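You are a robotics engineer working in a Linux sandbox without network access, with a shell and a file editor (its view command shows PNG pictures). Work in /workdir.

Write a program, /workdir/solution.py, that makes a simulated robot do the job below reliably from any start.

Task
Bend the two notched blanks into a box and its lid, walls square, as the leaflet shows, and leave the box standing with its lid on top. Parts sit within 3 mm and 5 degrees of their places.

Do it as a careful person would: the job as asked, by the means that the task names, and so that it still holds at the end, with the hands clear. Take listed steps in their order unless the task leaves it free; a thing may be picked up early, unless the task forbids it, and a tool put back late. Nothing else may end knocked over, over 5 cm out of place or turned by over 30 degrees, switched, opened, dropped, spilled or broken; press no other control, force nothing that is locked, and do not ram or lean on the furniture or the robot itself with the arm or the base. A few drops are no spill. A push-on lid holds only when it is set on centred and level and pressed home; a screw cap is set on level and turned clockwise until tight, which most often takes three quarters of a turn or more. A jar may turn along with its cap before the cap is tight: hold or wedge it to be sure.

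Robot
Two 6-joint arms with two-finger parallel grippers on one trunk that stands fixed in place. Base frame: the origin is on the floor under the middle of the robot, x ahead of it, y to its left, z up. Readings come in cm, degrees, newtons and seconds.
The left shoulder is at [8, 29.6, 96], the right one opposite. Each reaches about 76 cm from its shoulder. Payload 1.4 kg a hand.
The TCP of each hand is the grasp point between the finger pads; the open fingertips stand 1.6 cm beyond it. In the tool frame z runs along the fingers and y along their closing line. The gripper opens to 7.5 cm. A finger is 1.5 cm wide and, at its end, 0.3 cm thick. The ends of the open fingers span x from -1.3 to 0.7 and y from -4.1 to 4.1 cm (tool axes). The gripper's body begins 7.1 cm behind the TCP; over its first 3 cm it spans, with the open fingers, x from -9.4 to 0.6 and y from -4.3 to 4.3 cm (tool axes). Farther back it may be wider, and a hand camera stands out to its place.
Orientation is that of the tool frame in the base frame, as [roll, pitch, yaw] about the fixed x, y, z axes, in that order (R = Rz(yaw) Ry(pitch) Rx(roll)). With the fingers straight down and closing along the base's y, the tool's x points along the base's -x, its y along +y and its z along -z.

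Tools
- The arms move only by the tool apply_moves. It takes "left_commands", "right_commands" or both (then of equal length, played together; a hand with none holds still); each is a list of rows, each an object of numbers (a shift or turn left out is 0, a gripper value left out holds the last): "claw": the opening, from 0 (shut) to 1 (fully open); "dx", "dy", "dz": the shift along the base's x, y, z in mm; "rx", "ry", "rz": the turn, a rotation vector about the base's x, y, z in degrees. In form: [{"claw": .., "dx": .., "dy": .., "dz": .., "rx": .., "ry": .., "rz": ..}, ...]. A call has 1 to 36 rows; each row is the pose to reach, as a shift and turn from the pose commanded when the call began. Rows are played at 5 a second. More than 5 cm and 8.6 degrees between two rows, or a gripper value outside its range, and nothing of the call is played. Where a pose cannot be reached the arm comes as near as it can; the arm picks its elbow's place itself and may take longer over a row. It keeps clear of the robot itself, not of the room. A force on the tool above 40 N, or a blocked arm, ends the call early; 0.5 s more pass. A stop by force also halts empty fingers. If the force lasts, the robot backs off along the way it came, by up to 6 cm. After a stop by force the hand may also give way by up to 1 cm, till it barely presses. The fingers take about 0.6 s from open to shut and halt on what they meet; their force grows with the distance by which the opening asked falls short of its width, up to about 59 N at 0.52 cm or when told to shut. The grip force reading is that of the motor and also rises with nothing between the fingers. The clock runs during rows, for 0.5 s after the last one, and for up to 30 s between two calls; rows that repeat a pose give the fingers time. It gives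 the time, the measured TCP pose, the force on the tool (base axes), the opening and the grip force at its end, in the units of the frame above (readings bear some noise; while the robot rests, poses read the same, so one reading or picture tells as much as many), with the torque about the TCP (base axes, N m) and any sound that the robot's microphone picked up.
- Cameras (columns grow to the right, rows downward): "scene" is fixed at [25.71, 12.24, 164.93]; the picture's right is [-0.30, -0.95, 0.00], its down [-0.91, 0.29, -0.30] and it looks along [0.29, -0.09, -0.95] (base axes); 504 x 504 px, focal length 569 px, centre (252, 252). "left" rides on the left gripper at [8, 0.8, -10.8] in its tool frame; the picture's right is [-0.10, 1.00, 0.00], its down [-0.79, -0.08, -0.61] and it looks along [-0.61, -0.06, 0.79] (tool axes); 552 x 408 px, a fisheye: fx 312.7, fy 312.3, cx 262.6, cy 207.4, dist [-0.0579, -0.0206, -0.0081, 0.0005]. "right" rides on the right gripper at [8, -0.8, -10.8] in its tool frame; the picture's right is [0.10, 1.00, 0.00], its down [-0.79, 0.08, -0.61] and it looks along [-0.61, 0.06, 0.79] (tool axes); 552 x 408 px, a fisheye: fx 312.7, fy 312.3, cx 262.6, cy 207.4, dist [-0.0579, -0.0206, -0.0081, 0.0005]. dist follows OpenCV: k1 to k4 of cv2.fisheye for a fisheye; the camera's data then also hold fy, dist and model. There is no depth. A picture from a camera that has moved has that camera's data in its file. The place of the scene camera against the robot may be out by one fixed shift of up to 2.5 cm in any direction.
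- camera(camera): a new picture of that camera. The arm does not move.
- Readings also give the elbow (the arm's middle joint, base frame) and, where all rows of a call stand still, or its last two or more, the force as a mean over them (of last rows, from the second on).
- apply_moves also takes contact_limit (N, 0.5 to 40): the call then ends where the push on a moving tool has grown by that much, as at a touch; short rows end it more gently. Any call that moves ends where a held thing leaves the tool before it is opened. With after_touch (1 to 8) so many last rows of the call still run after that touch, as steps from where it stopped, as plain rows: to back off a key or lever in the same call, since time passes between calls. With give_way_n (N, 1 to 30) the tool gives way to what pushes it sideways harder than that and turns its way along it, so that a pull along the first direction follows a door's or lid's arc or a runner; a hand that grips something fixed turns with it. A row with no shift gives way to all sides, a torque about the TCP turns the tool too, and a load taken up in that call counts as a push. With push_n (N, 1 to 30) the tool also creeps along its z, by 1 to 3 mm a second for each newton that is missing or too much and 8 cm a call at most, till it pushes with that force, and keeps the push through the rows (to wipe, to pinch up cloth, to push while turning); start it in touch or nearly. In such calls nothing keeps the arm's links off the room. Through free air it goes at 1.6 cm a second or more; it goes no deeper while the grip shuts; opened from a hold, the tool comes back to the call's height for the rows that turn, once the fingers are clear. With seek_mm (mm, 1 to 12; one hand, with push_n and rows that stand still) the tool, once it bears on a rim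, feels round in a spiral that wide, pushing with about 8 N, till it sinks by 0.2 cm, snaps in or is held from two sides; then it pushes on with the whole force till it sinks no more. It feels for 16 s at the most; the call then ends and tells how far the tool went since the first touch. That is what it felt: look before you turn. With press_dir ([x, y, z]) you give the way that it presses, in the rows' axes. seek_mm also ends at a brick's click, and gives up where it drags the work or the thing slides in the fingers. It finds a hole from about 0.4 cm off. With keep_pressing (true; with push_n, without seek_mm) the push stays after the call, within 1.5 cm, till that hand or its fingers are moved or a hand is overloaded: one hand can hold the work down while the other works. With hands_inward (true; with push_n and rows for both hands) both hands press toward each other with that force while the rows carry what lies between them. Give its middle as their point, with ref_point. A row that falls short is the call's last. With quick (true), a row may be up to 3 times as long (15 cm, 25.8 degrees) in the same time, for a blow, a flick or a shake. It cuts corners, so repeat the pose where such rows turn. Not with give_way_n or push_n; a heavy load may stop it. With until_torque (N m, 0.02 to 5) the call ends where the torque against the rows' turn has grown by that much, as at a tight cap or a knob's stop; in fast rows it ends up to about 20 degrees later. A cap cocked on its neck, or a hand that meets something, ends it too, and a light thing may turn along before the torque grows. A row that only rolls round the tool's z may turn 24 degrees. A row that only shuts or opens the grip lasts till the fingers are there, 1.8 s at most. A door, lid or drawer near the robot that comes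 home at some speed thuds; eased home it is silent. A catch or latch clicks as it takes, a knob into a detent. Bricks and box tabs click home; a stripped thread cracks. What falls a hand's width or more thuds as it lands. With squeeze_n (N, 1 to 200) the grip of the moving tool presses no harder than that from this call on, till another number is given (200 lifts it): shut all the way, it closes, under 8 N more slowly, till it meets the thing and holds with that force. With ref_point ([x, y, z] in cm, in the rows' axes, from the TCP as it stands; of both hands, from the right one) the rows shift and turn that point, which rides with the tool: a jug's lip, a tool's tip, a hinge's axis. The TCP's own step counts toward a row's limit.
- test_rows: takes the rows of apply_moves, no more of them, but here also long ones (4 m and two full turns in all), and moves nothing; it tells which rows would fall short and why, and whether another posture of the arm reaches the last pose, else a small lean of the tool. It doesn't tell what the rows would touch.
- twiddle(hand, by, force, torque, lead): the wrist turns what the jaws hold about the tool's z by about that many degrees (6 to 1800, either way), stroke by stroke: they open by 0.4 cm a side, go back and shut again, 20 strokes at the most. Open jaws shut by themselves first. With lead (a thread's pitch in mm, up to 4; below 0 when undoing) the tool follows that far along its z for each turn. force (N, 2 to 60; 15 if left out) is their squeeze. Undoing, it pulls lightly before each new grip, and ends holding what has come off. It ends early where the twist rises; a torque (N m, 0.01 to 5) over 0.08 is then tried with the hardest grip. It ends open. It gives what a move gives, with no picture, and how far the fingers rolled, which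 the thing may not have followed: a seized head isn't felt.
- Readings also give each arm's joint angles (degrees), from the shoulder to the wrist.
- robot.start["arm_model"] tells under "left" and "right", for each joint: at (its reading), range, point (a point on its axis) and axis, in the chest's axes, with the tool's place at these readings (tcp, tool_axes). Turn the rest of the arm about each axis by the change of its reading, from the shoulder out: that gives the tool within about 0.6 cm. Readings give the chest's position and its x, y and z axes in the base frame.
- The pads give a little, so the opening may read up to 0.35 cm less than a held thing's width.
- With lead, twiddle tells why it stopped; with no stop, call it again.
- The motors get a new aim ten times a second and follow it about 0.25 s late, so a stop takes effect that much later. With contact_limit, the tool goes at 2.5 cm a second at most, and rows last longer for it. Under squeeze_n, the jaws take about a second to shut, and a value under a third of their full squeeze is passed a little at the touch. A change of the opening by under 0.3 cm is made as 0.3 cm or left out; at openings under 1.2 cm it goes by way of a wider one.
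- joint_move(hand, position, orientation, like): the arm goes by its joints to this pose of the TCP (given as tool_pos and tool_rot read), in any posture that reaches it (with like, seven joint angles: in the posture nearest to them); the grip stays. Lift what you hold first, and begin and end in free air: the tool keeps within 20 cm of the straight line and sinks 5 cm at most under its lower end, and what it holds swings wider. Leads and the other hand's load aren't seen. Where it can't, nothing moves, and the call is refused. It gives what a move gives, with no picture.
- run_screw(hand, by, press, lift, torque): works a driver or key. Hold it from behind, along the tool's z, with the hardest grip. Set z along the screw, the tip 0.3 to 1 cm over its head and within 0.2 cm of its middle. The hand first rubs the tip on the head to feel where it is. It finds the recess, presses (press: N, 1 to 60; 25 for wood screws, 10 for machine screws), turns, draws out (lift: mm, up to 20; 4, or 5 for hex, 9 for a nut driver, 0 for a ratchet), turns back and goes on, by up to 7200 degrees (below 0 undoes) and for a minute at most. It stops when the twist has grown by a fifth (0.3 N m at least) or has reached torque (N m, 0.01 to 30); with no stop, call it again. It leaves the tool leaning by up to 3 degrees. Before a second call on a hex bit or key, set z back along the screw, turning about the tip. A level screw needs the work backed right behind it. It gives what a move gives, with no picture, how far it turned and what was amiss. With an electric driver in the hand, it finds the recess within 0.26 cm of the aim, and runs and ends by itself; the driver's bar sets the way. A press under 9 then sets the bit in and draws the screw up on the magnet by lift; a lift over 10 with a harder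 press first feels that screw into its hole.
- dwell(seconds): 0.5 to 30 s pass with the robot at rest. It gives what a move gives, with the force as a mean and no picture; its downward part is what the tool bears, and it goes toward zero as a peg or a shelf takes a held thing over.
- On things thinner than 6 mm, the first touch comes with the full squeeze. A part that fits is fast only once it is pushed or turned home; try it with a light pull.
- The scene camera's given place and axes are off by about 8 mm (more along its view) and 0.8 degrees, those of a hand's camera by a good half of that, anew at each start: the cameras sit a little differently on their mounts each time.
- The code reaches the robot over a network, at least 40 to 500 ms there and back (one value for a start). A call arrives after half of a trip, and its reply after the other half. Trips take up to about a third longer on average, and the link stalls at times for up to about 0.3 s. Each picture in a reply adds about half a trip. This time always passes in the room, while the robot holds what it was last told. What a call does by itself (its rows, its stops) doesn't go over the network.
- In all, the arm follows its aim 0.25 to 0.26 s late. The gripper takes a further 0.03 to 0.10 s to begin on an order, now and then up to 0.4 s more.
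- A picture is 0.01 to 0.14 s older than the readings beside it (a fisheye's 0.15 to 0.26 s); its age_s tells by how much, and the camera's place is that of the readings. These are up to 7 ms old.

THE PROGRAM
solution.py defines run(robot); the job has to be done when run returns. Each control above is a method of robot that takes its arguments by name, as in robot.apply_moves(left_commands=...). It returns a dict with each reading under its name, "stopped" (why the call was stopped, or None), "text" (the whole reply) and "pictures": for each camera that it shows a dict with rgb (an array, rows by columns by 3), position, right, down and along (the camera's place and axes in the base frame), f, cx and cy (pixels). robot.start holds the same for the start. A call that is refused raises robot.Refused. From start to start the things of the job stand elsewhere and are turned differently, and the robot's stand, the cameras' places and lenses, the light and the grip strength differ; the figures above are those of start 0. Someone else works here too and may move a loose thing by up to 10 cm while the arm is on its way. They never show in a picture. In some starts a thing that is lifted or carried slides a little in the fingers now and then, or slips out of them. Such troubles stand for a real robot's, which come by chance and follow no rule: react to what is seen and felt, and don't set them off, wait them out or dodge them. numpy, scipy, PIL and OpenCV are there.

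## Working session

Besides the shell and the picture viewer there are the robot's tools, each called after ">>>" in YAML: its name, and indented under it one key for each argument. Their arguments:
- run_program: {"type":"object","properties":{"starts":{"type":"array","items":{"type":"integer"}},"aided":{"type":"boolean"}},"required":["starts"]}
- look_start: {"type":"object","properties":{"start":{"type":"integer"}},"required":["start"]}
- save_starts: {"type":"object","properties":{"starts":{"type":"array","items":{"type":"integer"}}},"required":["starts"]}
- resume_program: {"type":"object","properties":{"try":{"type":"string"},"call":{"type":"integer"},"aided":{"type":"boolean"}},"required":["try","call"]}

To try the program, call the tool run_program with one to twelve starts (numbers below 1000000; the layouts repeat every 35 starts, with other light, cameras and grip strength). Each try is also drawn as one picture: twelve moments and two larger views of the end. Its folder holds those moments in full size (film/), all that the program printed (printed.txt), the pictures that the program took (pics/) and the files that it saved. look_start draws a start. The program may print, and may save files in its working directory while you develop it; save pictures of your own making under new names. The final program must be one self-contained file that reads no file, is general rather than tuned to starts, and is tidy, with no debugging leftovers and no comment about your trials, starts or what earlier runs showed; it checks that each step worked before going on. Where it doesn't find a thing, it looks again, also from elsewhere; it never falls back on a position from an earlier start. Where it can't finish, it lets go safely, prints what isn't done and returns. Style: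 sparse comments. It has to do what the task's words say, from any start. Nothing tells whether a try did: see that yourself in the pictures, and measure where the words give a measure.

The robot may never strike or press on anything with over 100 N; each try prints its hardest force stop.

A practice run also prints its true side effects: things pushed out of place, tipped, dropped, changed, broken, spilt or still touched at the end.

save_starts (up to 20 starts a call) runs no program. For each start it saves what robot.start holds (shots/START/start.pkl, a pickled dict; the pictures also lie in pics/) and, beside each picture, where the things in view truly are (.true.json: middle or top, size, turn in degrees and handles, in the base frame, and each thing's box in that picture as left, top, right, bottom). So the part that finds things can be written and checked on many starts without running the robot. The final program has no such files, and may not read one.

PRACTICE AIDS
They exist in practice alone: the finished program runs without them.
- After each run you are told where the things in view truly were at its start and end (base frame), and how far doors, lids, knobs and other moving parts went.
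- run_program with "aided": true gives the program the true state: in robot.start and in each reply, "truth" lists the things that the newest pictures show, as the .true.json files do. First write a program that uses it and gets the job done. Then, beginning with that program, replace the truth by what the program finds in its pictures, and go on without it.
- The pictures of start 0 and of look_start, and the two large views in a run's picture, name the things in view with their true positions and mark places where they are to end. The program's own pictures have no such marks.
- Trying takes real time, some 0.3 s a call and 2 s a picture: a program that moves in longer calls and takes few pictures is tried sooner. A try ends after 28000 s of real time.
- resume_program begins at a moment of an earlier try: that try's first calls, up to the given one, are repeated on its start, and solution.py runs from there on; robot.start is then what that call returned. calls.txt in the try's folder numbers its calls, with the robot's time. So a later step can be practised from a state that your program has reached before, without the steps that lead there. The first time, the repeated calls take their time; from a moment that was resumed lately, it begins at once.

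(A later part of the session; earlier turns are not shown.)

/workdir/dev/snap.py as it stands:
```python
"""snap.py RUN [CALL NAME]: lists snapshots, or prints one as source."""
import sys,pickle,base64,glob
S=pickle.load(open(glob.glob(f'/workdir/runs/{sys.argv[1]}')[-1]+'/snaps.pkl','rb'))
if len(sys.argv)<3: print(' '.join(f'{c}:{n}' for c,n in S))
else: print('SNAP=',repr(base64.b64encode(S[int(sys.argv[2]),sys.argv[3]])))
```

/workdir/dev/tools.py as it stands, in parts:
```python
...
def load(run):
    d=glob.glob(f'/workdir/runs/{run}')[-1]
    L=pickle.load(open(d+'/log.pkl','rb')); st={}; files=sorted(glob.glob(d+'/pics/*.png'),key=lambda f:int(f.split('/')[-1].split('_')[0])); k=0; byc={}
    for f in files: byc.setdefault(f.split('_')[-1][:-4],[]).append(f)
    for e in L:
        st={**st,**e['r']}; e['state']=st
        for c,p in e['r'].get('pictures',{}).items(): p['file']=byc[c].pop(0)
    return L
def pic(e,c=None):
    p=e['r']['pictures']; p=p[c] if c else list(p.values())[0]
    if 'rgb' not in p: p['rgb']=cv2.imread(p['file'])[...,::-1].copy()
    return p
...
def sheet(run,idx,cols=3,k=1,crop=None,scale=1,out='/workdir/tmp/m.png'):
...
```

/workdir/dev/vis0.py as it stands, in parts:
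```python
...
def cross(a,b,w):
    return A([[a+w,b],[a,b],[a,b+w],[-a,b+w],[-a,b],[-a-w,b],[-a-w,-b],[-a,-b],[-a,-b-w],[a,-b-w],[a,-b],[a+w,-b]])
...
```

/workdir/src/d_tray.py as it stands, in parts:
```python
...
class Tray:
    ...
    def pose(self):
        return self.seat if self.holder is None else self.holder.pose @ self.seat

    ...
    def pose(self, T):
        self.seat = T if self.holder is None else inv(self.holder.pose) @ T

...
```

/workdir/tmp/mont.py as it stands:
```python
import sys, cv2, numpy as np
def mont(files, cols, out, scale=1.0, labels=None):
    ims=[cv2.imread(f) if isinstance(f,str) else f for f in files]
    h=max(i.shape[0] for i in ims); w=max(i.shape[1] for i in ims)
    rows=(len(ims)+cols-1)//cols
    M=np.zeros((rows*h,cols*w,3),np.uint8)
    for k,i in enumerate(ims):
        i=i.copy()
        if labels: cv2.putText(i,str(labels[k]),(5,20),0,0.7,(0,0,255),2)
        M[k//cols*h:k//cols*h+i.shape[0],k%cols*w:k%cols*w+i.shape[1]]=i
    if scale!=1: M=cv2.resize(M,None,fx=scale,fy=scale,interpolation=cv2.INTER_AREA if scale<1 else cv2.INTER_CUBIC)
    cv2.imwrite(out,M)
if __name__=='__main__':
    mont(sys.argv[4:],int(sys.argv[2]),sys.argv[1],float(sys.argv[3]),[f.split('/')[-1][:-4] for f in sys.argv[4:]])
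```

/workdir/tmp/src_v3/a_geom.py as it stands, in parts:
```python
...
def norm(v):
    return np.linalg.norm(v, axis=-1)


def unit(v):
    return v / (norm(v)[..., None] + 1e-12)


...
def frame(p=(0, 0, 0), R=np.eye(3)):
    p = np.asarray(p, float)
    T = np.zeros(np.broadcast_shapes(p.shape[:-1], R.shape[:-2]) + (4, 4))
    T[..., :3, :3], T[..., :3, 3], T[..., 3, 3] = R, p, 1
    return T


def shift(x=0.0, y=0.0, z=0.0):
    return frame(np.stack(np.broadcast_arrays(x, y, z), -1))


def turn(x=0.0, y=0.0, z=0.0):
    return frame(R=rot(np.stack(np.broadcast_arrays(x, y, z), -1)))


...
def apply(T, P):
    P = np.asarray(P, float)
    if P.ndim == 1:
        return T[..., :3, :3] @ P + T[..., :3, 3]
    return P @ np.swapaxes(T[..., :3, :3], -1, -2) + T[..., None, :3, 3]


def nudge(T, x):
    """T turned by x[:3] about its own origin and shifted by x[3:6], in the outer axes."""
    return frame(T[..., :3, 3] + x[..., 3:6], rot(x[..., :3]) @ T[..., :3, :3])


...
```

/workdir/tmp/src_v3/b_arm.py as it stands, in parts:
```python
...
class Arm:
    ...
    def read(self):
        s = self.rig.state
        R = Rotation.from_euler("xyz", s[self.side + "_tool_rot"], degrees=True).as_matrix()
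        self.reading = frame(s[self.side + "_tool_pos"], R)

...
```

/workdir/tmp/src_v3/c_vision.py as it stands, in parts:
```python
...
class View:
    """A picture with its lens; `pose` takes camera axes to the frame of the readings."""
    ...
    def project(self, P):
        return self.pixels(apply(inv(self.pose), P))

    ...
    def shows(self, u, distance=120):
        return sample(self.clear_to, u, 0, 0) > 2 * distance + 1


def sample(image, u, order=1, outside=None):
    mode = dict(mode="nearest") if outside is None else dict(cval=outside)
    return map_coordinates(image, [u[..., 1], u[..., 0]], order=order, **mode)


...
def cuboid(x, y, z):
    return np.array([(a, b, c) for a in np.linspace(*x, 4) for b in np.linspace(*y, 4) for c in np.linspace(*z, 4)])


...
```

```bash
cd /workdir; cat > tmp/u6.py <<'E'
exec(open('dev/tools.py').read())
def stats(v,T,bench=76):
    out=[]
    for x,y,z in((5,1.5,0),(16,12,bench-T[2,3])):
        P=apply(T,cuboid((-x,x),(-y,y),(z,z)))[::4]; u=v.project(P); ok=v.shows(u,norm(P-v.pose[:3,3]))
        if ok.sum()<6: return None
        out+=[np.median(sample(v.warmth,u[ok])),np.median(np.log(sample(v.grey,u[ok])+10))]
    return out[2]-out[0],out[1]-out[3],out[0],out[2]
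for run in('027_start18','032_start1','033_start6','033_start3','033_start9','033_start8','028_start8'):
    L=load(run); tin=[];blk=[];up=[]
    for i,e in enumerate(L):
        for K in e.get('keep',[]):
            if K['share']<.8 or (run=='033_start3' and i>440 and K['name']=='lid') or (run in('033_start9','033_start8') and i>300): continue
            v=View(pic(e)); v.pose=K['cam']; v.clear_to=cv2.imdecode(K['hidden'],0)
            if v.clear_to.max()<=1: v.clear_to=255-255*v.clear_to
            T=nudge(K['T'],K['x'])
            if T[2,2]>.98 and T[2,3]<81:
                s=stats(v,T); tin+=[s]*(s is not None)
            if T[2,2]<-.98 and T[2,3]<77:
                s=stats(v,T@turn(x=180)@shift(z=3.6)); up+=[s]*(s is not None)
            if i>len(L)-12 and run in('027_start18','032_start1','033_start6','033_start3'):
                for j in(4,10):
                    c,a,b=K['others'][j+1]
                    if norm((c-T[:3,3])[:2])>7:
                        s=stats(v,frame(c,np.stack([unit(a),unit(b),np.cross(unit(a),unit(b))],1))); blk+=[s]*(s is not None)
    for n,a in(('tin',tin),('up',up),('blk',blk)):
        if a: print(run,n,len(a),*[np.percentile(np.array(a)[:,k],[0,5,50,95,100]) for k in(0,1,2)])
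E
python3 tmp/u6.py
```

```text
027_start18 tin 135 [-0.13 -0.    0.22  0.33  0.35] [-0.73 -0.19 -0.02  0.82  1.03] [-0.1  -0.09 -0.01  0.31  0.59]
027_start18 up 2 [0.23 0.23 0.26 0.28 0.29] [-0.18 -0.16 -0.01  0.15  0.17] [0.03 0.03 0.04 0.05 0.05]
027_start18 blk 6 [-0.13 -0.11  0.12  0.14  0.15] [-0.43 -0.42 -0.33  0.08  0.16] [0.15 0.15 0.19 0.51 0.58]
032_start1 tin 127 [-0.13  0.    0.24  0.28  0.32] [-0.48 -0.15  0.04  0.98  1.09] [-0.07 -0.05 -0.01  0.25  0.55]
032_start1 up 2 [0.17 0.17 0.22 0.27 0.28] [-0.41 -0.39 -0.26 -0.12 -0.11] [-0.04 -0.04 -0.04 -0.04 -0.04]
032_start1 blk 7 [-0.05 -0.04  0.1   0.14  0.14] [-0.44 -0.43 -0.08  0.13  0.18] [0.1  0.1  0.15 0.43 0.5 ]
033_start6 tin 124 [-0.19 -0.    0.2   0.28  0.3 ] [-0.83 -0.27  0.08  0.52  0.66] [-0.15 -0.14 -0.08  0.17  0.45]
033_start6 up 2 [0.08 0.09 0.19 0.28 0.29] [0.02 0.03 0.12 0.2  0.21] [-0.12 -0.12 -0.12 -0.12 -0.11]
033_start6 blk 8 [-0.24 -0.16  0.06  0.13  0.13] [-0.59 -0.53 -0.28 -0.01  0.02] [0.02 0.03 0.12 0.35 0.45]
033_start3 tin 169 [-0.05  0.    0.25  0.28  0.31] [-0.91 -0.14  0.11  1.1   1.2 ] [-0.02 -0.01  0.    0.3   0.36]
033_start3 up 32 [-0.15 -0.1   0.28  0.32  0.32] [-0.67 -0.55 -0.46  0.24  0.25] [-0.03 -0.02  0.    0.43  0.55]
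033_start3 blk 8 [-0.   -0.    0.12  0.24  0.29] [-0.58 -0.49 -0.2   0.03  0.05] [0.02 0.06 0.17 0.31 0.33]
033_start9 tin 115 [-0.14  0.    0.22  0.28  0.3 ] [-0.99 -0.1   0.04  1.04  1.08] [-0.14 -0.12  0.06  0.34  0.62]
033_start8 tin 111 [-0.23  0.02  0.22  0.27  0.33] [-0.17 -0.12  0.06  0.87  1.15] [-0.21 -0.2  -0.07  0.04  0.37]
028_start8 tin 156 [-0.13 -0.01  0.23  0.3   0.31] [-0.24 -0.12  0.11  0.65  0.82] [-0.22 -0.21 -0.15  0.11  0.38]
```

```bash
cd /workdir; sed -i 's/    out=\[\]$/    out=[]\n    if unit(v.pose[:3,3]-T[:3,3])[2]<.62 or norm(v.pose[:3,3]-T[:3,3])<19: return None/; s/for k in(0,1,2)/for k in(0,1)/; s/\[0,5,50,95,100\]/[0,10,50,90,100]/' tmp/u6.py; python3 tmp/u6.py | grep -v " up "; python3 - <<'E'
exec(open('/workdir/dev/tools.py').read())
L=load('033_start3'); idx=[i for i in range(583,596) if L[i]['name']=='camera'][-4:]; print(idx)
sheet(L,idx,k=2,cols=2,scale=.7)
E
```

```text
027_start18 tin 18 [-0.01 -0.01  0.21  0.28  0.28] [-0.06 -0.02  0.11  0.19  0.28]
027_start18 blk 3 [-0.02  0.01  0.11  0.13  0.14] [-0.43 -0.4  -0.26  0.07  0.16]
032_start1 tin 17 [-0.01  0.03  0.24  0.26  0.28] [-0.48 -0.09  0.06  0.43  0.46]
032_start1 blk 3 [-0.01  0.01  0.1   0.11  0.11] [-0.42 -0.4  -0.31 -0.05  0.02]
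033_start6 tin 15 [-0.01 -0.    0.24  0.27  0.3 ] [-0.48 -0.1   0.07  0.17  0.45]
033_start6 blk 4 [-0.    0.    0.06  0.13  0.13] [-0.41 -0.34 -0.11 -0.    0.02]
033_start3 tin 30 [-0.02 -0.01  0.24  0.28  0.29] [-0.14 -0.08  0.01  0.6   0.69]
033_start3 blk 5 [0.   0.02 0.11 0.22 0.29] [-0.32 -0.29 -0.22 -0.04  0.05]
033_start9 tin 7 [-0.01 -0.    0.01  0.21  0.24] [-0.07 -0.05  0.08  0.82  0.94]
033_start8 tin 14 [-0.01  0.17  0.23  0.26  0.28] [-0.1   0.    0.07  0.58  0.78]
028_start8 tin 32 [-0.01 -0.   -0.    0.25  0.27] [-0.24 -0.12  0.11  0.24  0.35]
[590, 591, 594, 595]
```

View /workdir/tmp/m.png

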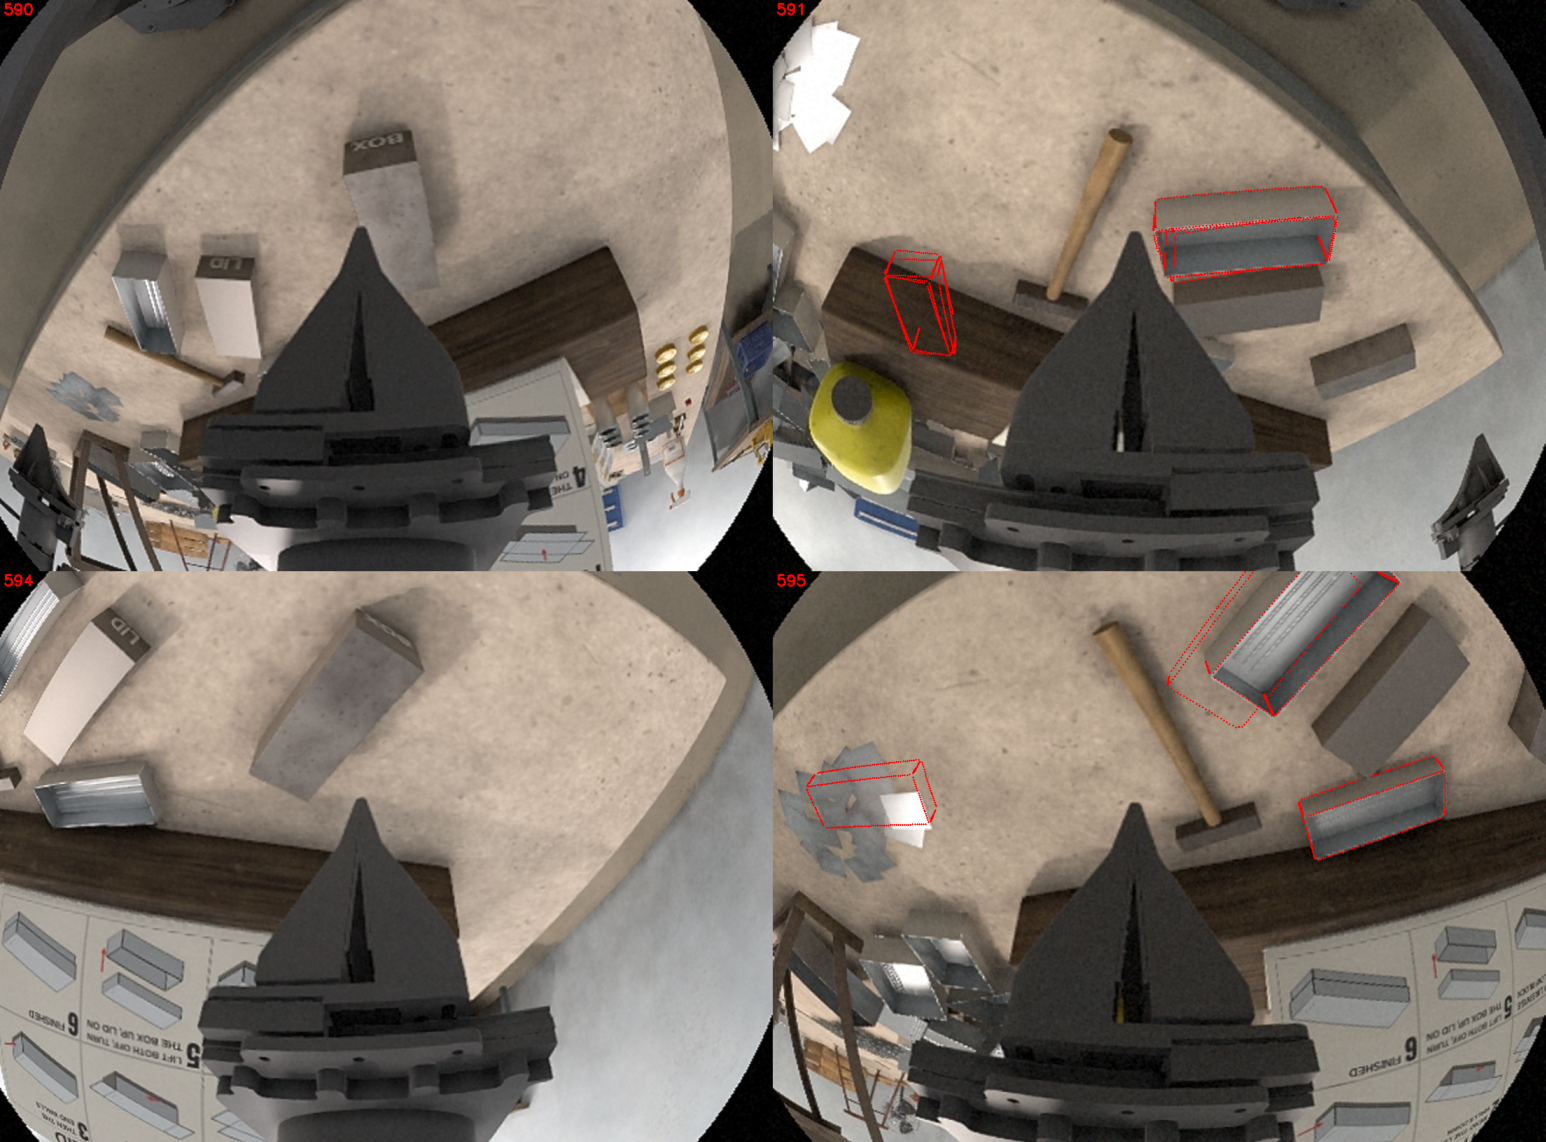

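```bash
cd /workdir; ls; wc -l src/*.py; cat dev/build.sh; cat dev/ed.py
```

```text
__pycache__
bare.png
dev
pics
runs
shots
solution.py
src
start0
tmp
   92 src/a_geom.py
  186 src/b_arm.py
  140 src/c_vision.py
  249 src/d_tray.py
  291 src/e_world.py
  309 src/f_plan.py
  593 src/g_job.py
 1860 total
#!/bin/bash
# usage: build.sh [experiment.py [RUN CALL NAME]]
cd /workdir
if [ -n "$1" ]; then cat src/[a-y]*.py dev/devlog.py $1 > solution.py; else cat src/*.py dev/devlog.py > solution.py; fi
if [ -n "$2" ]; then python3 dev/snap.py $2 $3 $4 >> solution.py; fi
cat >> solution.py <<'F'
_run = run
def run(robot): devrun(robot, _run)
F
python3 -m py_compile solution.py
def sub(f,a,b):
    f='/workdir/src/'+f; s=open(f).read(); assert s.count(a)==1,(f,a,s.count(a)); open(f,'w').write(s.replace(a,b))
def cut(f,a,b,new):
    f='/workdir/src/'+f; s=open(f).read(); i=s.index(a); j=s.index(b,i) if b else len(s); open(f,'w').write(s[:i]+new+s[j:])
```

```bash
cd /workdir; cat src/a_geom.py src/b_arm.py
```

```text
"""Folds two tin blanks over their blocks, turns the box up and puts the lid on it."""
import re
from collections import namedtuple
from contextlib import suppress

import cv2
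import numpy as np
from scipy.ndimage import map_coordinates
from scipy.spatial.distance import cdist
from scipy.spatial.transform import Rotation

# Lengths are in cm, angles in degrees, poses are 4 x 4 matrices. Most helpers also take stacks of them.


class Trouble(Exception):
    """A step went wrong."""


def vec(*v):
    return np.array(v, float)


def norm(v):
    return np.linalg.norm(v, axis=-1)


def unit(v):
    return v / (norm(v)[..., None] + 1e-12)


def rot(v):
    v = np.radians(np.asarray(v, float))
    K, t = np.cross(np.eye(3), unit(v)[..., None, :]), norm(v)[..., None, None]
    return np.eye(3) + np.sin(t) * K + (1 - np.cos(t)) * K @ K


def frame(p=(0, 0, 0), R=np.eye(3)):
    p = np.asarray(p, float)
    T = np.zeros(np.broadcast_shapes(p.shape[:-1], R.shape[:-2]) + (4, 4))
    T[..., :3, :3], T[..., :3, 3], T[..., 3, 3] = R, p, 1
    return T


def shift(x=0.0, y=0.0, z=0.0):
    return frame(np.stack(np.broadcast_arrays(x, y, z), -1))


def turn(x=0.0, y=0.0, z=0.0):
    return frame(R=rot(np.stack(np.broadcast_arrays(x, y, z), -1)))


inv = np.linalg.inv


def apply(T, P):
    P = np.asarray(P, float)
    if P.ndim == 1:
        return T[..., :3, :3] @ P + T[..., :3, 3]
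    return P @ np.swapaxes(T[..., :3, :3], -1, -2) + T[..., None, :3, 3]


def nudge(T, x):
    """T turned by x[:3] about its own origin and shifted by x[3:6], in the outer axes."""
    return frame(T[..., :3, 3] + x[..., 3:6], rot(x[..., :3]) @ T[..., :3, :3])


def between(A, B):
    return np.r_[Rotation.from_matrix(B[:3, :3] @ A[:3, :3].T).as_rotvec(degrees=True), B[:3, 3] - A[:3, 3]]


def line(A, B, step=1.0):
    d = between(A, B)
    n = int(max(norm(d[3:]), norm(d[:3]) / 4) / step) + 1
    return nudge(A, d * np.arange(1, n + 1)[:, None] / n)


def heading(T):
    return np.degrees(np.arctan2(T[1, 0], T[0, 0]))


def slant(T):
    return np.degrees(np.arccos(min(abs(T[2, 2]), 1)))


def lack(value, wanted):
    """0 where the value is as large as wanted, 1 where it is 0, and steeply more below."""
    return np.maximum(1 - value / wanted, 0) ** 2 + 30 * np.maximum(-value / wanted, 0)


UP = vec(0, 0, 1)
DOWN = turn(y=180)
BOTH_WAYS = turn(z=vec(0, 180))


# ---------------------------------------------------------------- arms

STIFFNESS = vec(320, 320, 300, 13, 14, 10.4)  # of the motors, N m / rad
FLEX = 0.16  # what the links yield unread, as a share of what the motors yield
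TIP_MIDDLE = vec(0.1, 0, 1.55)
ROW_KEYS = ("rx", "ry", "rz", "dx", "dy", "dz")


class Arm:
    """One arm. `aim` is the commanded pose; `offsets` and `local` take readings to true poses."""

    def __init__(self, rig, side):
        self.rig, self.side = rig, side
        self.sign = 1 if side == "left" else -1
        model = rig.robot.start["arm_model"][side]
        used = norm(np.array(model["axis"])) > 0.5
        chest = frame(rig.state["chest position"], np.array(rig.state["chest axes"], float).T)
        self.zero = np.array(model["at"], float)[used]
        self.limits = np.array(model["range"], float)[used]
        self.points = apply(chest, np.array(model["point"])[used])
        self.axes = unit(np.array(model["axis"], float)[used] @ chest[:3, :3].T)
        self.read()
        self.first = self.aim = self.seen_at = self.reading
        straight = np.r_[self.zero[:4], 90, self.zero[5]]  # `solve` starts from a wrist in the arm's plane
        (self.first, self.points, self.axes), self.zero = self.chain(straight), straight
        self.offsets, self.local = np.zeros(6), np.zeros(6)
        self.mount = self.given_mount = None
        self.adrift = False

    def read(self):
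        s = self.rig.state
        R = Rotation.from_euler("xyz", s[self.side + "_tool_rot"], degrees=True).as_matrix()
        self.reading = frame(s[self.side + "_tool_pos"], R)

    @property
    def gap(self):
        return float(self.rig.state[self.side + "_finger_gap"])

    @property
    def force(self):
        s = self.rig.state
        return np.array(s.get(self.side + "_mean force", s[self.side + "_force"]), float)

    @property
    def lead(self):
        return self.solve(self.aim)[0] - self.solve(self.reading)[0]

    @property
    def joints(self):
        return self.solve(self.reading)[0] + self.offsets - FLEX * self.lead

    @property
    def pose(self):
        return nudge(self.chain(self.joints)[0], self.local)

    def chain(self, q):
        """The tool's pose and each joint's point and axis at these angles."""
        T, points, axes = frame(np.zeros(q.shape[:-1] + (3,))), [], []
        for i, (p, a) in enumerate(zip(self.points, self.axes)):
            points.append(apply(T, p))
            axes.append(T[..., :3, :3] @ a)
            R = rot(a * (q[..., i, None] - self.zero[i]))
            T = T @ frame(p - R @ p, R)
        return T @ self.first, np.stack(points, -2), np.stack(axes, -2)

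    def solve(self, T):
        """Joint angles for a pose, and their least distance from a limit (negative: out of reach)."""
        P, A = self.points, self.axes
        ahead, M = np.cross(A[1], UP), T @ inv(self.first)
        wrist = P[5] + A[5] * ((P[4] - P[5]) @ A[5])
        w = apply(M, wrist) - P[0]
        swing = np.angle((w @ ahead + 1j * (w @ A[1])) / ((wrist - P[0]) @ ahead + 1j * ((wrist - P[0]) @ A[1])))
        back = rot(UP * -np.degrees(swing)[..., None])
        R, w = back @ M[..., :3, :3], (back @ w[..., None])[..., 0]

        def flat(v):
            return v @ ahead + 1j * (v @ UP)

        pitch = -np.angle(flat(R @ A[5]) / flat(A[5]))
        yaw = (np.arcsin(np.clip(R @ A[5] @ A[1], -1, 1)) - np.arcsin(A[5] @ A[1])) * np.sign(np.cross(A[4], A[5]) @ A[1])
        rest = rot(A[4] * -np.degrees(yaw)[..., None]) @ rot(A[1] * -np.degrees(pitch)[..., None]) @ R @ A[4]
        roll = np.arctan2(rest @ np.cross(A[5], A[4]), rest @ A[4])
        upper, fore = flat(P[2] - P[1]), flat(P[3] - P[2])
        span = flat(w) - flat(wrist - P[3]) * np.exp(-1j * pitch) - flat(P[1] - P[0])
        cosine = (abs(span) ** 2 - abs(upper) ** 2 - abs(fore) ** 2) / (2 * abs(upper) * abs(fore))
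        bend = np.arccos(np.clip(cosine, -1, 1))
        elbow = bend + np.angle(fore / upper)
        lift = -np.angle(span / (upper + fore * np.exp(-1j * elbow)))
        q = self.zero + np.degrees(np.stack([swing * A[0, 2], lift, elbow, pitch - lift - elbow, yaw, roll], -1))
        q = (q + 180) % 360 - 180
        room = np.minimum(q - self.limits[:, 0], self.limits[:, 1] - q).min(-1)
        return q, np.minimum(room, np.where(cosine < 1, np.degrees(bend) - 20, -20 * cosine))

    def levers(self, q, at=TIP_MIDDLE):
        """Each joint's torque per newton at this point of the tool."""
        T, points, axes = self.chain(q)
        return np.cross(axes, apply(T, at)[..., None, :] - points) / 100

    def yielding(self, q, force, at=TIP_MIDDLE):
        """How far each joint's aim has to lead for the tool to push with this force."""
        return np.degrees((self.levers(q, at) * force[..., None, :]).sum(-1) / STIFFNESS) * (1 + FLEX)

    def stiffness(self, q):
        """The fingertips' stiffness matrix in N / cm."""
        levers = self.levers(q)
        return inv(100 * (1 + FLEX) * (np.swapaxes(levers, -1, -2) / STIFFNESS) @ levers + 1e-6 * np.eye(3))

    def aims(self, T, force=0 * UP, at=TIP_MIDDLE):
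        """The poses to command for these true poses."""
        q = self.solve(nudge(T, -self.local))[0]
        return self.chain(q - self.offsets + self.yielding(q, force, at))[0]

    def reachable(self, T):
        q, room = self.solve(T)
        return T if room > 2 else self.chain(np.clip(q, self.limits[:, 0] + 2, self.limits[:, 1] - 2))[0]

    def slide(self, T, step=1.0):
        """A straight move through free air."""
        return self.rig.move({self: self.aims(line(self.pose, T, step))})

    def anchor(self):
        """After a stop the commanded pose is only roughly known; a joint move sets it anew."""
        angles = Rotation.from_matrix(self.aim[:3, :3]).as_euler("xyz", degrees=True)
        try:
            self.rig.note_reply(self.rig.robot.joint_move(hand=self.side, position=self.aim[:3, 3].tolist(), orientation=angles.tolist(),
                                                          like=list(self.rig.state[self.side + "_joint angles"])))
            self.adrift = False
        except self.rig.robot.Refused:
            self.aim = self.reading

    def settle(self, T, within=0.07, tries=3):
        """Moves on until the tool is there, as friction leaves it short of its aim."""
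        for _ in range(tries):
            e = between(self.pose, T)
            if np.abs(e[3:]).max() < within and np.abs(e[:3]).max() < 8 * within:
                break
            self.rig.move({self: [nudge(self.aim, 0.8 * e)]})

    def jaws(self, gap, force=200):
        return self.rig.move({self: [self.aim]}, rows=4, gap=gap, squeeze_n=force)


class Rig:
    def __init__(self, robot):
        self.robot = robot
        self.state = dict(robot.start)
        self.left, self.right = self.arms = Arm(self, "left"), Arm(self, "right")

    def other(self, arm):
        return self.right if arm is self.left else self.left

    def note_reply(self, reply):
        self.state = {**{key: value for key, value in self.state.items() if "mean" not in key}, **reply}
        for arm in self.arms:
            arm.read()

    def move(self, paths, step=4.5, rows=1, gap=None, **options):
        """Plays the paths (arm: aims) together; tells whether they ran to their ends."""
        plans = {}
        for arm, path in paths.items():
            plan = plans[arm] = [arm.aim]
            for T in path:
                d = between(plan[-1], arm.reachable(T))
                n = max(int(max(norm(d[:3]) / 8, norm(d[3:]) / step)) + 1, rows)
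                plan += list(nudge(plan[-1], d * np.arange(1, n + 1)[:, None] / n))
        count = max(map(len, plans.values())) + 1
        for first in range(0, count, 36):
            played = {arm: [plan[min(i, len(plan) - 1)] for i in range(first, min(first + 36, count) + 1)] for arm, plan in plans.items()}
            claw = {} if gap is None else {"claw": gap / 7.5}
            commands = {arm.side + "_commands": [dict(zip(ROW_KEYS, (between(arm.aim, T) * (1, 1, 1, 10, 10, 10)).tolist()), **claw)
                                                 for T in poses[1:]] for arm, poses in played.items()}
            reply = self.robot.apply_moves(**commands, **options)
            self.note_reply(reply)
            short = {key.split()[0]: re.search(r"row (\d+)", str(text)) for key, text in reply.items() if "hand out of reach" in key}
            row = min([int(match[1]) for match in short.values() if match], default=min(count - first, 36))
            for arm, poses in played.items():
                arm.aim, arm.adrift = poses[row], arm.adrift or bool(reply["stopped"] or short)
                if reply["stopped"]:
                    arm.aim = arm.reading
                elif arm.side in short:
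                    arm.aim = min(line(poses[row], poses[row - 1], 0.1), key=lambda T: norm(between(T, arm.reading)))
            if reply["stopped"] or short:
                return False
        return True
```

```bash
cd /workdir; cat src/c_vision.py src/d_tray.py
```

```text
# ---------------------------------------------------------------- pictures

class View:
    """A picture with its lens; `pose` takes camera axes to the frame of the readings."""

    def __init__(self, picture):
        self.data = picture
        u, _, vt = np.linalg.svd(np.stack([picture[k] for k in ("right", "down", "along")], 1))
        self.pose = frame(picture["position"], u @ vt)
        rgb = picture["rgb"].astype("f4")
        self.grey = cv2.GaussianBlur(rgb.mean(2), (0, 0), 0.5)
        self.warmth = cv2.GaussianBlur(np.log((rgb[..., 0] + 8) / (rgb[..., 2] + 8)), (0, 0), 0.9)
        self.clear_to = np.full(self.grey.shape, 255, "u1")  # how far each pixel sees, in half centimetres
        if picture.get("model") == "fisheye":
            v, u = np.indices(self.grey.shape)
            self.clear_to[np.hypot(u - picture["cx"], v - picture["cy"]) > 0.88 * picture["f"]] = 0

    def pixels(self, Q):
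        d = self.data
        x, y, z = Q[..., 0], Q[..., 1], Q[..., 2]
        if d.get("model") == "fisheye":
            r = np.hypot(x, y) + 1e-12
            t = np.minimum(np.arctan2(r, z), 1.35)
            k, t2 = d["dist"], t * t
            s = t * (1 + t2 * (k[0] + t2 * (k[1] + t2 * (k[2] + t2 * k[3])))) / r
        else:
            s = 1 / np.maximum(z, 1e-3)
        return np.stack([d["cx"] + d["f"] * s * x, d["cy"] + d.get("fy", d["f"]) * s * y], -1)

    def project(self, P):
        return self.pixels(apply(inv(self.pose), P))

    def normals(self, Q, along):
        u = self.pixels(Q)
        d = unit(self.pixels(Q + 0.01 * along) - u)
        return u, np.c_[-d[:, 1], d[:, 0]]

    def hide(self, pieces, grow):
        """Marks what lies behind these convex pieces, given in camera axes, as not to be used."""
        for Q in pieces:
            Q = Q[Q[:, 2] > 0.5]
            if len(Q) > 2:
                hull, mask = cv2.convexHull(np.round(self.pixels(Q)).astype("i4")), np.full_like(self.clear_to, 255)
                cv2.fillPoly(mask, [hull], int(2 * norm(Q).min()))
                cv2.polylines(mask, [hull], True, int(2 * norm(Q).min()), 2 * grow + 1)
                self.clear_to = np.minimum(self.clear_to, mask)

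    def shows(self, u, distance=120):
        return sample(self.clear_to, u, 0, 0) > 2 * distance + 1


def sample(image, u, order=1, outside=None):
    mode = dict(mode="nearest") if outside is None else dict(cval=outside)
    return map_coordinates(image, [u[..., 1], u[..., 0]], order=order, **mode)


def peaks(strength, steps):
    """Place and height of each row's highest value, to a fraction of a step."""
    i, k = np.arange(len(strength)), np.clip(strength.argmax(1), 1, len(steps) - 2)
    a, b, c = strength[i, k - 1], strength[i, k], strength[i, k + 1]
    part = np.clip(0.5 * (a - c) / (np.minimum(a - 2 * b + c, 0) - 1e-9), -1, 1)
    return steps[k] + part * (steps[1] - steps[0]), b


def slopes(f, n, h=1e-3):
    r = f(np.zeros(n))
    return r, np.stack([(f(h * e) - r) / h for e in np.eye(n)], 1)


# ---------------------------------------------------------------- the gripper's shape

FRONT, TIP = 0.62, 1.5


def finger_outer(z):
    return 0.287 + 0.175 * (TIP - z) + 0.238 * np.maximum(0, -1.18 - z)


def finger_back(z):
    return -0.618 - 0.98 * (1.3 - z) + 0.0373 * z * z


def finger_corners(z):
    """Where a finger touches things: x and thickness at its front and at its back."""
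    return (0.69, min(finger_outer(z), 2) - 0.14), (min(0.67 * z - 2.2, finger_back(z)), 0.55 - 0.16 * z)


def finger_outline(gap):
    """Points and directions along the fingers' outline, as the hand's own camera sees it."""
    points, along = [], []
    for s in (-1, 1):
        curves = ((lambda z: np.c_[FRONT + 0 * z, s * (gap / 2 + finger_outer(z)), z], np.arange(1.3, -5.1, -0.2), s),
                  (lambda z: np.c_[finger_back(z), s * (gap / 2 + 0.034 - 0.054 * z), z], np.arange(0.9, -3, -0.2), -s))
        for curve, z, way in curves:
            points.append(curve(z))
            along.append(way * unit(curve(z + 0.01) - curve(z)))
        points.append([(FRONT, s * (gap / 2 + y), TIP) for y in (0.07, 0.09, 0.11)])
        along.append([(0, -1, 0)] * 3)
    return np.vstack(points), np.vstack(along)


def cuboid(x, y, z):
    return np.array([(a, b, c) for a in np.linspace(*x, 4) for b in np.linspace(*y, 4) for c in np.linspace(*z, 4)])


def gripper_pieces(gap):
    """Convex pieces of fingers and body in the tool frame."""
    pieces = []
    for s in (-1, 1):
        for span in ((1.6, -1.18), (-1.18, -5.3), (-5.3, -7.1)):
            pieces.append(np.array([(x, s * (gap / 2 + y), z) for z in np.linspace(*span, 4)
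                                    for x, y in ((FRONT, 0), (FRONT, min(finger_outer(z), 2.5)), (finger_back(z) - 0.1, 0))]))
    return pieces + [cuboid((-9.4, 0.9), (-5, 5), (-10, -6.6))]


def find_mount(view, given, gap):
    """The camera's true pose in the tool frame, from where it sees the fingers; None if unclear."""
    P, along = finger_outline(gap)
    Q = apply(inv(given), P)
    _, n = view.normals(Q, along @ given[:3, :3])
    grid = np.arange(-1.8, 1.81, 0.12)
    moves = np.stack(np.meshgrid(grid, grid, np.arange(-2, 2.01, 0.4)), -1).reshape(-1, 3)
    u, log = view.pixels(Q[None, ::2] - moves[:, None]), np.log(view.grey + 5)
    score = np.minimum(sample(log, u + 3 * n[::2], 0) - sample(log, u - 3 * n[::2], 0), 0.8).mean(1)
    x = np.r_[0, 0, 0, given[:3, :3] @ moves[score.argmax()]]
    prior = 1 / vec(0.3, 0.3, 0.3, 0.6, 0.6, 0.6) ** 2
    for reach in (7, 5, 3, 3, 2, 2, 2):
        T = nudge(given, x)
        u, n = view.normals(apply(inv(T), P), along @ T[:3, :3])
        steps = np.arange(-reach - 1, reach + 1.01, 0.5)
        grey = sample(view.grey, u[:, None] + n[:, None] * steps[:, None])
        off, rise = peaks(grey[:, 2:] - grey[:, :-2], steps[1:-1])
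        r, J = slopes(lambda d: ((view.pixels(apply(inv(nudge(given, x + d)), P)) - u) * n).sum(1) - off, 6)
        w = 2.0 * (rise > 8) / (1 + (r / (0.25 * reach)) ** 2)
        x = x - np.linalg.solve(J.T @ (J * w[:, None]) + np.diag(prior), J.T @ (w * r) + prior * x)
    good = (np.abs(r) < 0.6) & (rise > 8)
    tips = ((np.abs(r) < 1) & (rise > 6))[P[:, 2] == TIP].reshape(2, 3).sum(1)
    return nudge(given, x) if good.mean() > 0.55 and tips.min() >= 2 else None


# ---------------------------------------------------------------- the blanks

SHEET = 0.07
FAR, LEFT, NEAR, RIGHT = range(4)
LONG, ENDS = [LEFT, RIGHT], [NEAR, FAR]
OUTWARD = np.array([(1, 0, 0), (0, 1, 0), (-1, 0, 0), (0, -1, 0)], float)
HINGE = np.cross(UP, OUTWARD)


class Tray:
    """A blank: its floor is the x-y plane of `pose`, and its four flaps fold toward -z."""

    def __init__(self, name, length, width, wall, block_height):
        self.name, self.wall, self.block_height = name, wall, block_height
        self.reach = vec(length, width, length, width) / 2
        self.span = vec(width, length, width, length) / 2
        self.angles = np.zeros(4)
        self.seat = self.holder = self.vacated = self.home = None
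        self.side_known, self.formed = True, False
        self.torque = 6.8 * self.span  # N cm that bend each flap, about
        self.grip_depth = 0.4 + 0.6 * wall
        rows = []
        for i, span in enumerate(self.span):
            for u in np.arange(0.25 - span, span - 0.2, 0.25):
                rows += [(i, u, wall, 0), (i, u, 0, 2)]
            rows += [(i, s * span, r, s) for r in np.arange(0.3, wall - 0.15, 0.2) for s in (-1, 1)]
        rows = np.array(sorted(rows, key=lambda row: (row[0], row[3])))
        self.flap, self.u, self.r = rows[:, 0].astype(int), rows[:, 1], rows[:, 2]
        self.kind = rows[:, 3].astype(int)
        self.edge = 4 * self.flap + self.kind + 1

    @property
    def pose(self):
        return self.seat if self.holder is None else self.holder.pose @ self.seat

    @pose.setter
    def pose(self, T):
        self.seat = T if self.holder is None else inv(self.holder.pose) @ T

    @property
    def folded(self):
        return self.angles.min() > 80

    @property
    def crosswise(self):
        return abs(abs(heading(self.pose)) - 90) < 33

    @property
    def rim_up(self):
        """In a hand: whether its rim would be up with the fingers pointing down."""
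        return self.seat[2, 2] < 0 if self.holder is None else self.seat[2, 2] > 0

    @property
    def on_side(self):
        return slant(self.pose) > 60

    @property
    def block(self):
        """The pose of the top of its forming block."""
        return self.pose if self.vacated is None else self.vacated

    def face(self, rim):
        """The frame of its floor or of its rim, with z pointing away from the tray."""
        return shift(z=-self.wall) @ turn(x=180) if rim else np.eye(4)

    def axes(self, angles):
        """Each flap's direction from its hinge, and its outer normal."""
        c, s = np.cos(np.radians(angles))[:, None], np.sin(np.radians(angles))[:, None]
        return c * OUTWARD - s * UP, s * OUTWARD + c * UP

    def points(self, angles):
        i = self.flap
        return self.reach[i, None] * OUTWARD[i] + self.u[:, None] * HINGE[i] + self.r[:, None] * self.axes(angles)[0][i]

    def plates(self, angles):
        """Middle and half sides of the floor and the flaps."""
        way = self.axes(angles)[0] * self.wall / 2
        return [(0 * UP, self.reach[0] * OUTWARD[0], self.reach[1] * OUTWARD[1])] + [
            (self.reach[i] * OUTWARD[i] + way[i], way[i], self.span[i] * HINGE[i]) for i in range(4)]

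    def hull(self):
        """Points all over the folded tray, in its own frame."""
        return cuboid((-self.reach[0], self.reach[0]), (-self.reach[1], self.reach[1]), (-self.wall, 0))

    def block_plates(self):
        x, y, z = (self.reach[0] - 0.1) * OUTWARD[0], (self.reach[1] - 0.1) * OUTWARD[1], UP * (self.block_height / 2 - 0.05)
        middle = -UP * (self.block_height / 2 + 0.05)
        return [(middle + s * n, a, b) for n, a, b in ((x, y, z), (y, x, z), (z, x, y)) for s in (-1, 1)]


def placed(T, plates):
    return [(apply(T, c), T[:3, :3] @ a, T[:3, :3] @ b) for c, a, b in plates]


def blocked(Q, plates, slack):
    """Which of these points, in camera axes, lie behind one of the plates."""
    hit, distance = np.zeros(len(Q), bool), np.linalg.norm(Q, axis=1)
    for c, a, b in plates:
        n = unit(np.cross(a, b))
        t = (c @ n) / (Q @ n + 1e-9)
        X = t[:, None] * Q - c
        hit |= ((t > 0) & ((1 - t) * distance > 0.35) & (np.abs(X @ unit(a)) < np.linalg.norm(a) + slack)
                & (np.abs(X @ unit(b)) < np.linalg.norm(b) + slack))
    return hit


def visible_edges(view, tray, T, angles, others):
    """The tray's edge samples that the view shows: index, thickness offset, pixel, outward normal."""
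    X = inv(view.pose) @ T
    i, kind = tray.flap, tray.kind
    way, face = (v[i] for v in tray.axes(angles))
    fold, side = (kind == 2)[:, None], (np.abs(kind) == 1)[:, None]
    Q = apply(X, tray.points(angles))
    sight = unit(-Q) @ X[:3, :3]
    along = np.where(side, way, HINGE[i])
    outward = np.where(fold, unit(face + UP), np.where(side, kind[:, None] * HINGE[i], way))
    across = np.cross(along, sight)
    across *= np.sign((across * outward).sum(1))[:, None]
    extra = SHEET / 2 * np.where(fold, face + UP, face * np.sign((face * across).sum(1))[:, None])
    Q = Q + extra @ X[:3, :3].T
    u, n = view.normals(Q, along @ X[:3, :3].T)
    n *= np.sign(((view.pixels(Q + 0.01 * across @ X[:3, :3].T) - u) * n).sum(1))[:, None]
    seen = view.shows(u, norm(Q)) & (np.abs((along * sight).sum(1)) < 0.93)
    seen &= ~side[:, 0] | (not tray.folded) | (angles[i] < 80) | (np.maximum((sight * face).sum(1), (sight * outward).sum(1)) > 0.05)
    seen &= (kind != 2) | ((angles[i] > 25) & (np.maximum(sight[:, 2], (sight * face).sum(1)) > 0.05))
    seen &= ~blocked(Q, placed(X, tray.plates(angles)), -0.02) & ~blocked(Q, placed(inv(view.pose), others), 0.1)
    return np.flatnonzero(seen), extra[seen], u[seen], n[seen]


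def edge_strength(view, u, n, steps):
    """How strongly brightness and colour change at each step along the normals."""
    line = u[:, None] + n[:, None] * np.r_[steps[0] - 0.5, steps, steps[-1] + 0.5][:, None]
    grey, warmth = sample(view.grey, line), sample(view.warmth, line)
    light = np.abs(grey[:, 2:] - grey[:, :-2]) / (grey.mean(1, keepdims=True) + 25)
    return light + np.maximum(warmth[:, 2:] - warmth[:, :-2], 0)


def misses(view, tray, T, angles, edges):
    """How the samples move along their normals as the tray's pose and angles change."""
    index, extra, u, n = edges

    def across(d):
        Q = apply(inv(view.pose) @ nudge(T, d), tray.points(angles + d[6:])[index] + extra)
        return (view.pixels(Q) * n).sum(1)

    return slopes(across, 10)[1]


def rough_fits(view, tray, spread, others):
    """Changes of pose and angles, drawn from their spread, that lay many samples on edges."""
    edges = visible_edges(view, tray, tray.pose, tray.angles, others)
    if len(edges[0]) < 25:
        return []
    J, root = misses(view, tray, tray.pose, tray.angles, edges), np.linalg.cholesky(spread)
    steps, rng, fits = np.arange(-60, 60.1, 0.5), np.random.default_rng(0), []
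    strength = np.minimum(edge_strength(view, edges[2], edges[3], steps), 0.15).astype("f4")
    wide = np.sqrt(((J @ root) ** 2).sum(1).mean())
    for blur in (0.6, 0.25):
        z = 1.3 * rng.standard_normal((600, 10))
        for shrink in (1, 0.6, 0.35, 0.2, 0.1):
            width = 2 * max(1, blur * shrink * wide)
            soft = cv2.GaussianBlur(cv2.dilate(strength, np.ones((1, 2 * int(width / 2) + 1))), (0, 1), width / 2)
            at = np.clip(np.round(z @ (J @ root).T * 2).astype(int) + 120, 0, 240)
            best = z[np.argsort((z * z).sum(1) * 0.0005 - soft[np.arange(len(J)), at].mean(1))[:15]]
            z = np.vstack([best, np.repeat(best, 39, 0) + 0.5 * shrink * rng.standard_normal((585, 10))])
        fits.append(root @ z[0])
    return fits


def swung_flaps(view, tray, x, doubt, others):
    """The change x with each doubtful flap swung to where its edges show best."""
    x, steps = x.copy(), np.arange(-1.5, 1.6, 0.5)
    for flap in np.flatnonzero(doubt > 4):
        scores = {}
        for angle in range(0, 94, 3):
            x[6 + flap] = change = angle - tray.angles[flap]
            if abs(change) < 4 * doubt[flap]:
                index, _, u, n = visible_edges(view, tray, nudge(tray.pose, x), tray.angles + x[6:], others)
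                own = (tray.flap[index] == flap) & (tray.kind[index] != 2)
                strength = edge_strength(view, u[own], n[own], steps).max(1)
                scores[change] = (np.minimum(strength / 0.05, 2) - 1).sum() - 0.5 * (change / doubt[flap]) ** 2
        x[6 + flap] = max(scores, key=scores.get, default=0)
    return x


class Fit(namedtuple("Fit", "merit change information share count")):
    """A change of pose and angles, the picture's information about it, and the share and number
    of the visible samples that found an edge."""

    def __gt__(self, other):
        return self.merit > other.merit


def fit_tray(view, tray, spread, others, x, reaches=(7, 5, 4, 3, 2, 2, 1.5)):
    """Lays the tray's edges on the picture's, beginning with the change x."""
    prior = inv(spread)
    for reach in reaches:
        pose, angles = nudge(tray.pose, x), tray.angles + x[6:]
        edges = index, _, u, n = visible_edges(view, tray, pose, angles, others)
        if len(index) < 25:
            return Fit(0.0, x, np.zeros((10, 10)), 0.0, 0)
        steps = np.arange(-reach - 0.5, reach + 0.51, 0.5)
        close = (tray.edge[index, None] == tray.edge[index]) & (np.abs(index[:, None] - index) <= 2)
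        strength = close @ edge_strength(view, u, n, steps) / close.sum(1, keepdims=True)
        inner = (tray.kind[index, None] == 2) & (steps < -0.7) & (reach < 3)  # a fold shows as two edges; the outer one counts
        off, height = peaks(np.sqrt(strength) * np.exp(-0.25 * (steps / (reach + 1)) ** 2 - 0.5 * inner), steps)
        clear = (height > 0.17) & (np.abs(off) < reach + 0.2)
        trust = clear * np.minimum(height / 0.3, 1) ** 2
        # Samples on one edge share their errors, so a long edge counts for less than its length.
        trust = trust / (0.15 + 0.08 * np.bincount(tray.edge[index], trust, 16)[tray.edge[index]])
        J, d = misses(view, tray, pose, angles, edges), np.zeros(10)
        for scale in (0.6, 0.35, 0.25, 0.25):
            w = trust / (1 + ((J @ d - off) / max(scale * reach, 0.5)) ** 2)
            information = J.T @ (J * w[:, None])
            d = np.linalg.solve(information + prior, J.T @ (w * off) - prior @ x)
        x = x + d
    found = clear & (np.abs(J @ d - off) < 0.9)
    return Fit(found.sum() * found.mean() ** 2 - 0.5 * x @ prior @ x, x, information, found.mean(), int(found.sum()))


def search(view, tray, height):
    """Likely places of the tray's top outline at this height, anywhere on the near part of the bench."""
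    cell = 0.3
    X, Y = np.meshgrid(np.arange(12, 78, cell), np.arange(-52, 52, cell), indexing="ij")
    u = view.project(np.stack([X, Y, X * 0 + height], -1))
    usable = cv2.erode(view.shows(u).astype("u1"), np.ones((5, 5), "u1"))
    light, warmth = (np.gradient(cv2.GaussianBlur(sample(m, u), (0, 0), 1.0)) for m in (np.log(view.grey + 20), view.warmth))
    outline = (tray.kind == 2) == (tray.angles[tray.flap] > 30)
    P = tray.points(tray.angles)[outline]
    normal = np.where((np.abs(tray.kind) == 1)[:, None], tray.kind[:, None] * HINGE[tray.flap], OUTWARD[tray.flap])[outline]
    best = []
    for yaw in range(-90, 90, 4):
        R, score = rot((0, 0, yaw)), 0
        for out in OUTWARD:
            a, b, _ = R @ out
            edge = (np.minimum(np.abs(a * light[0] + b * light[1]) / 0.06, 1)
                    + np.clip((a * warmth[0] + b * warmth[1]) / 0.025, -1, 1)) / 2
            kernel = np.zeros((81, 81), "f4")
            np.add.at(kernel, tuple(np.round(P[normal @ out > 0.5] @ R.T / cell).astype(int).T[:2] + 40), 1 / len(P))
            score = score + cv2.filter2D(np.where(usable, edge, 0.2).astype("f4"), -1, kernel, borderType=cv2.BORDER_CONSTANT)
        k = np.unravel_index(score.argmax(), score.shape)
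        best.append((float(score[k]), shift(X[k], Y[k], height) @ turn(z=yaw)))
    poses = []
    for score, T in sorted(best, key=lambda b: -b[0]):
        if score > 0.3 and all(np.linalg.norm(between(T, other)[3:]) > 2 for other in poses):
            poses.append(T)
    return poses[:3]
```

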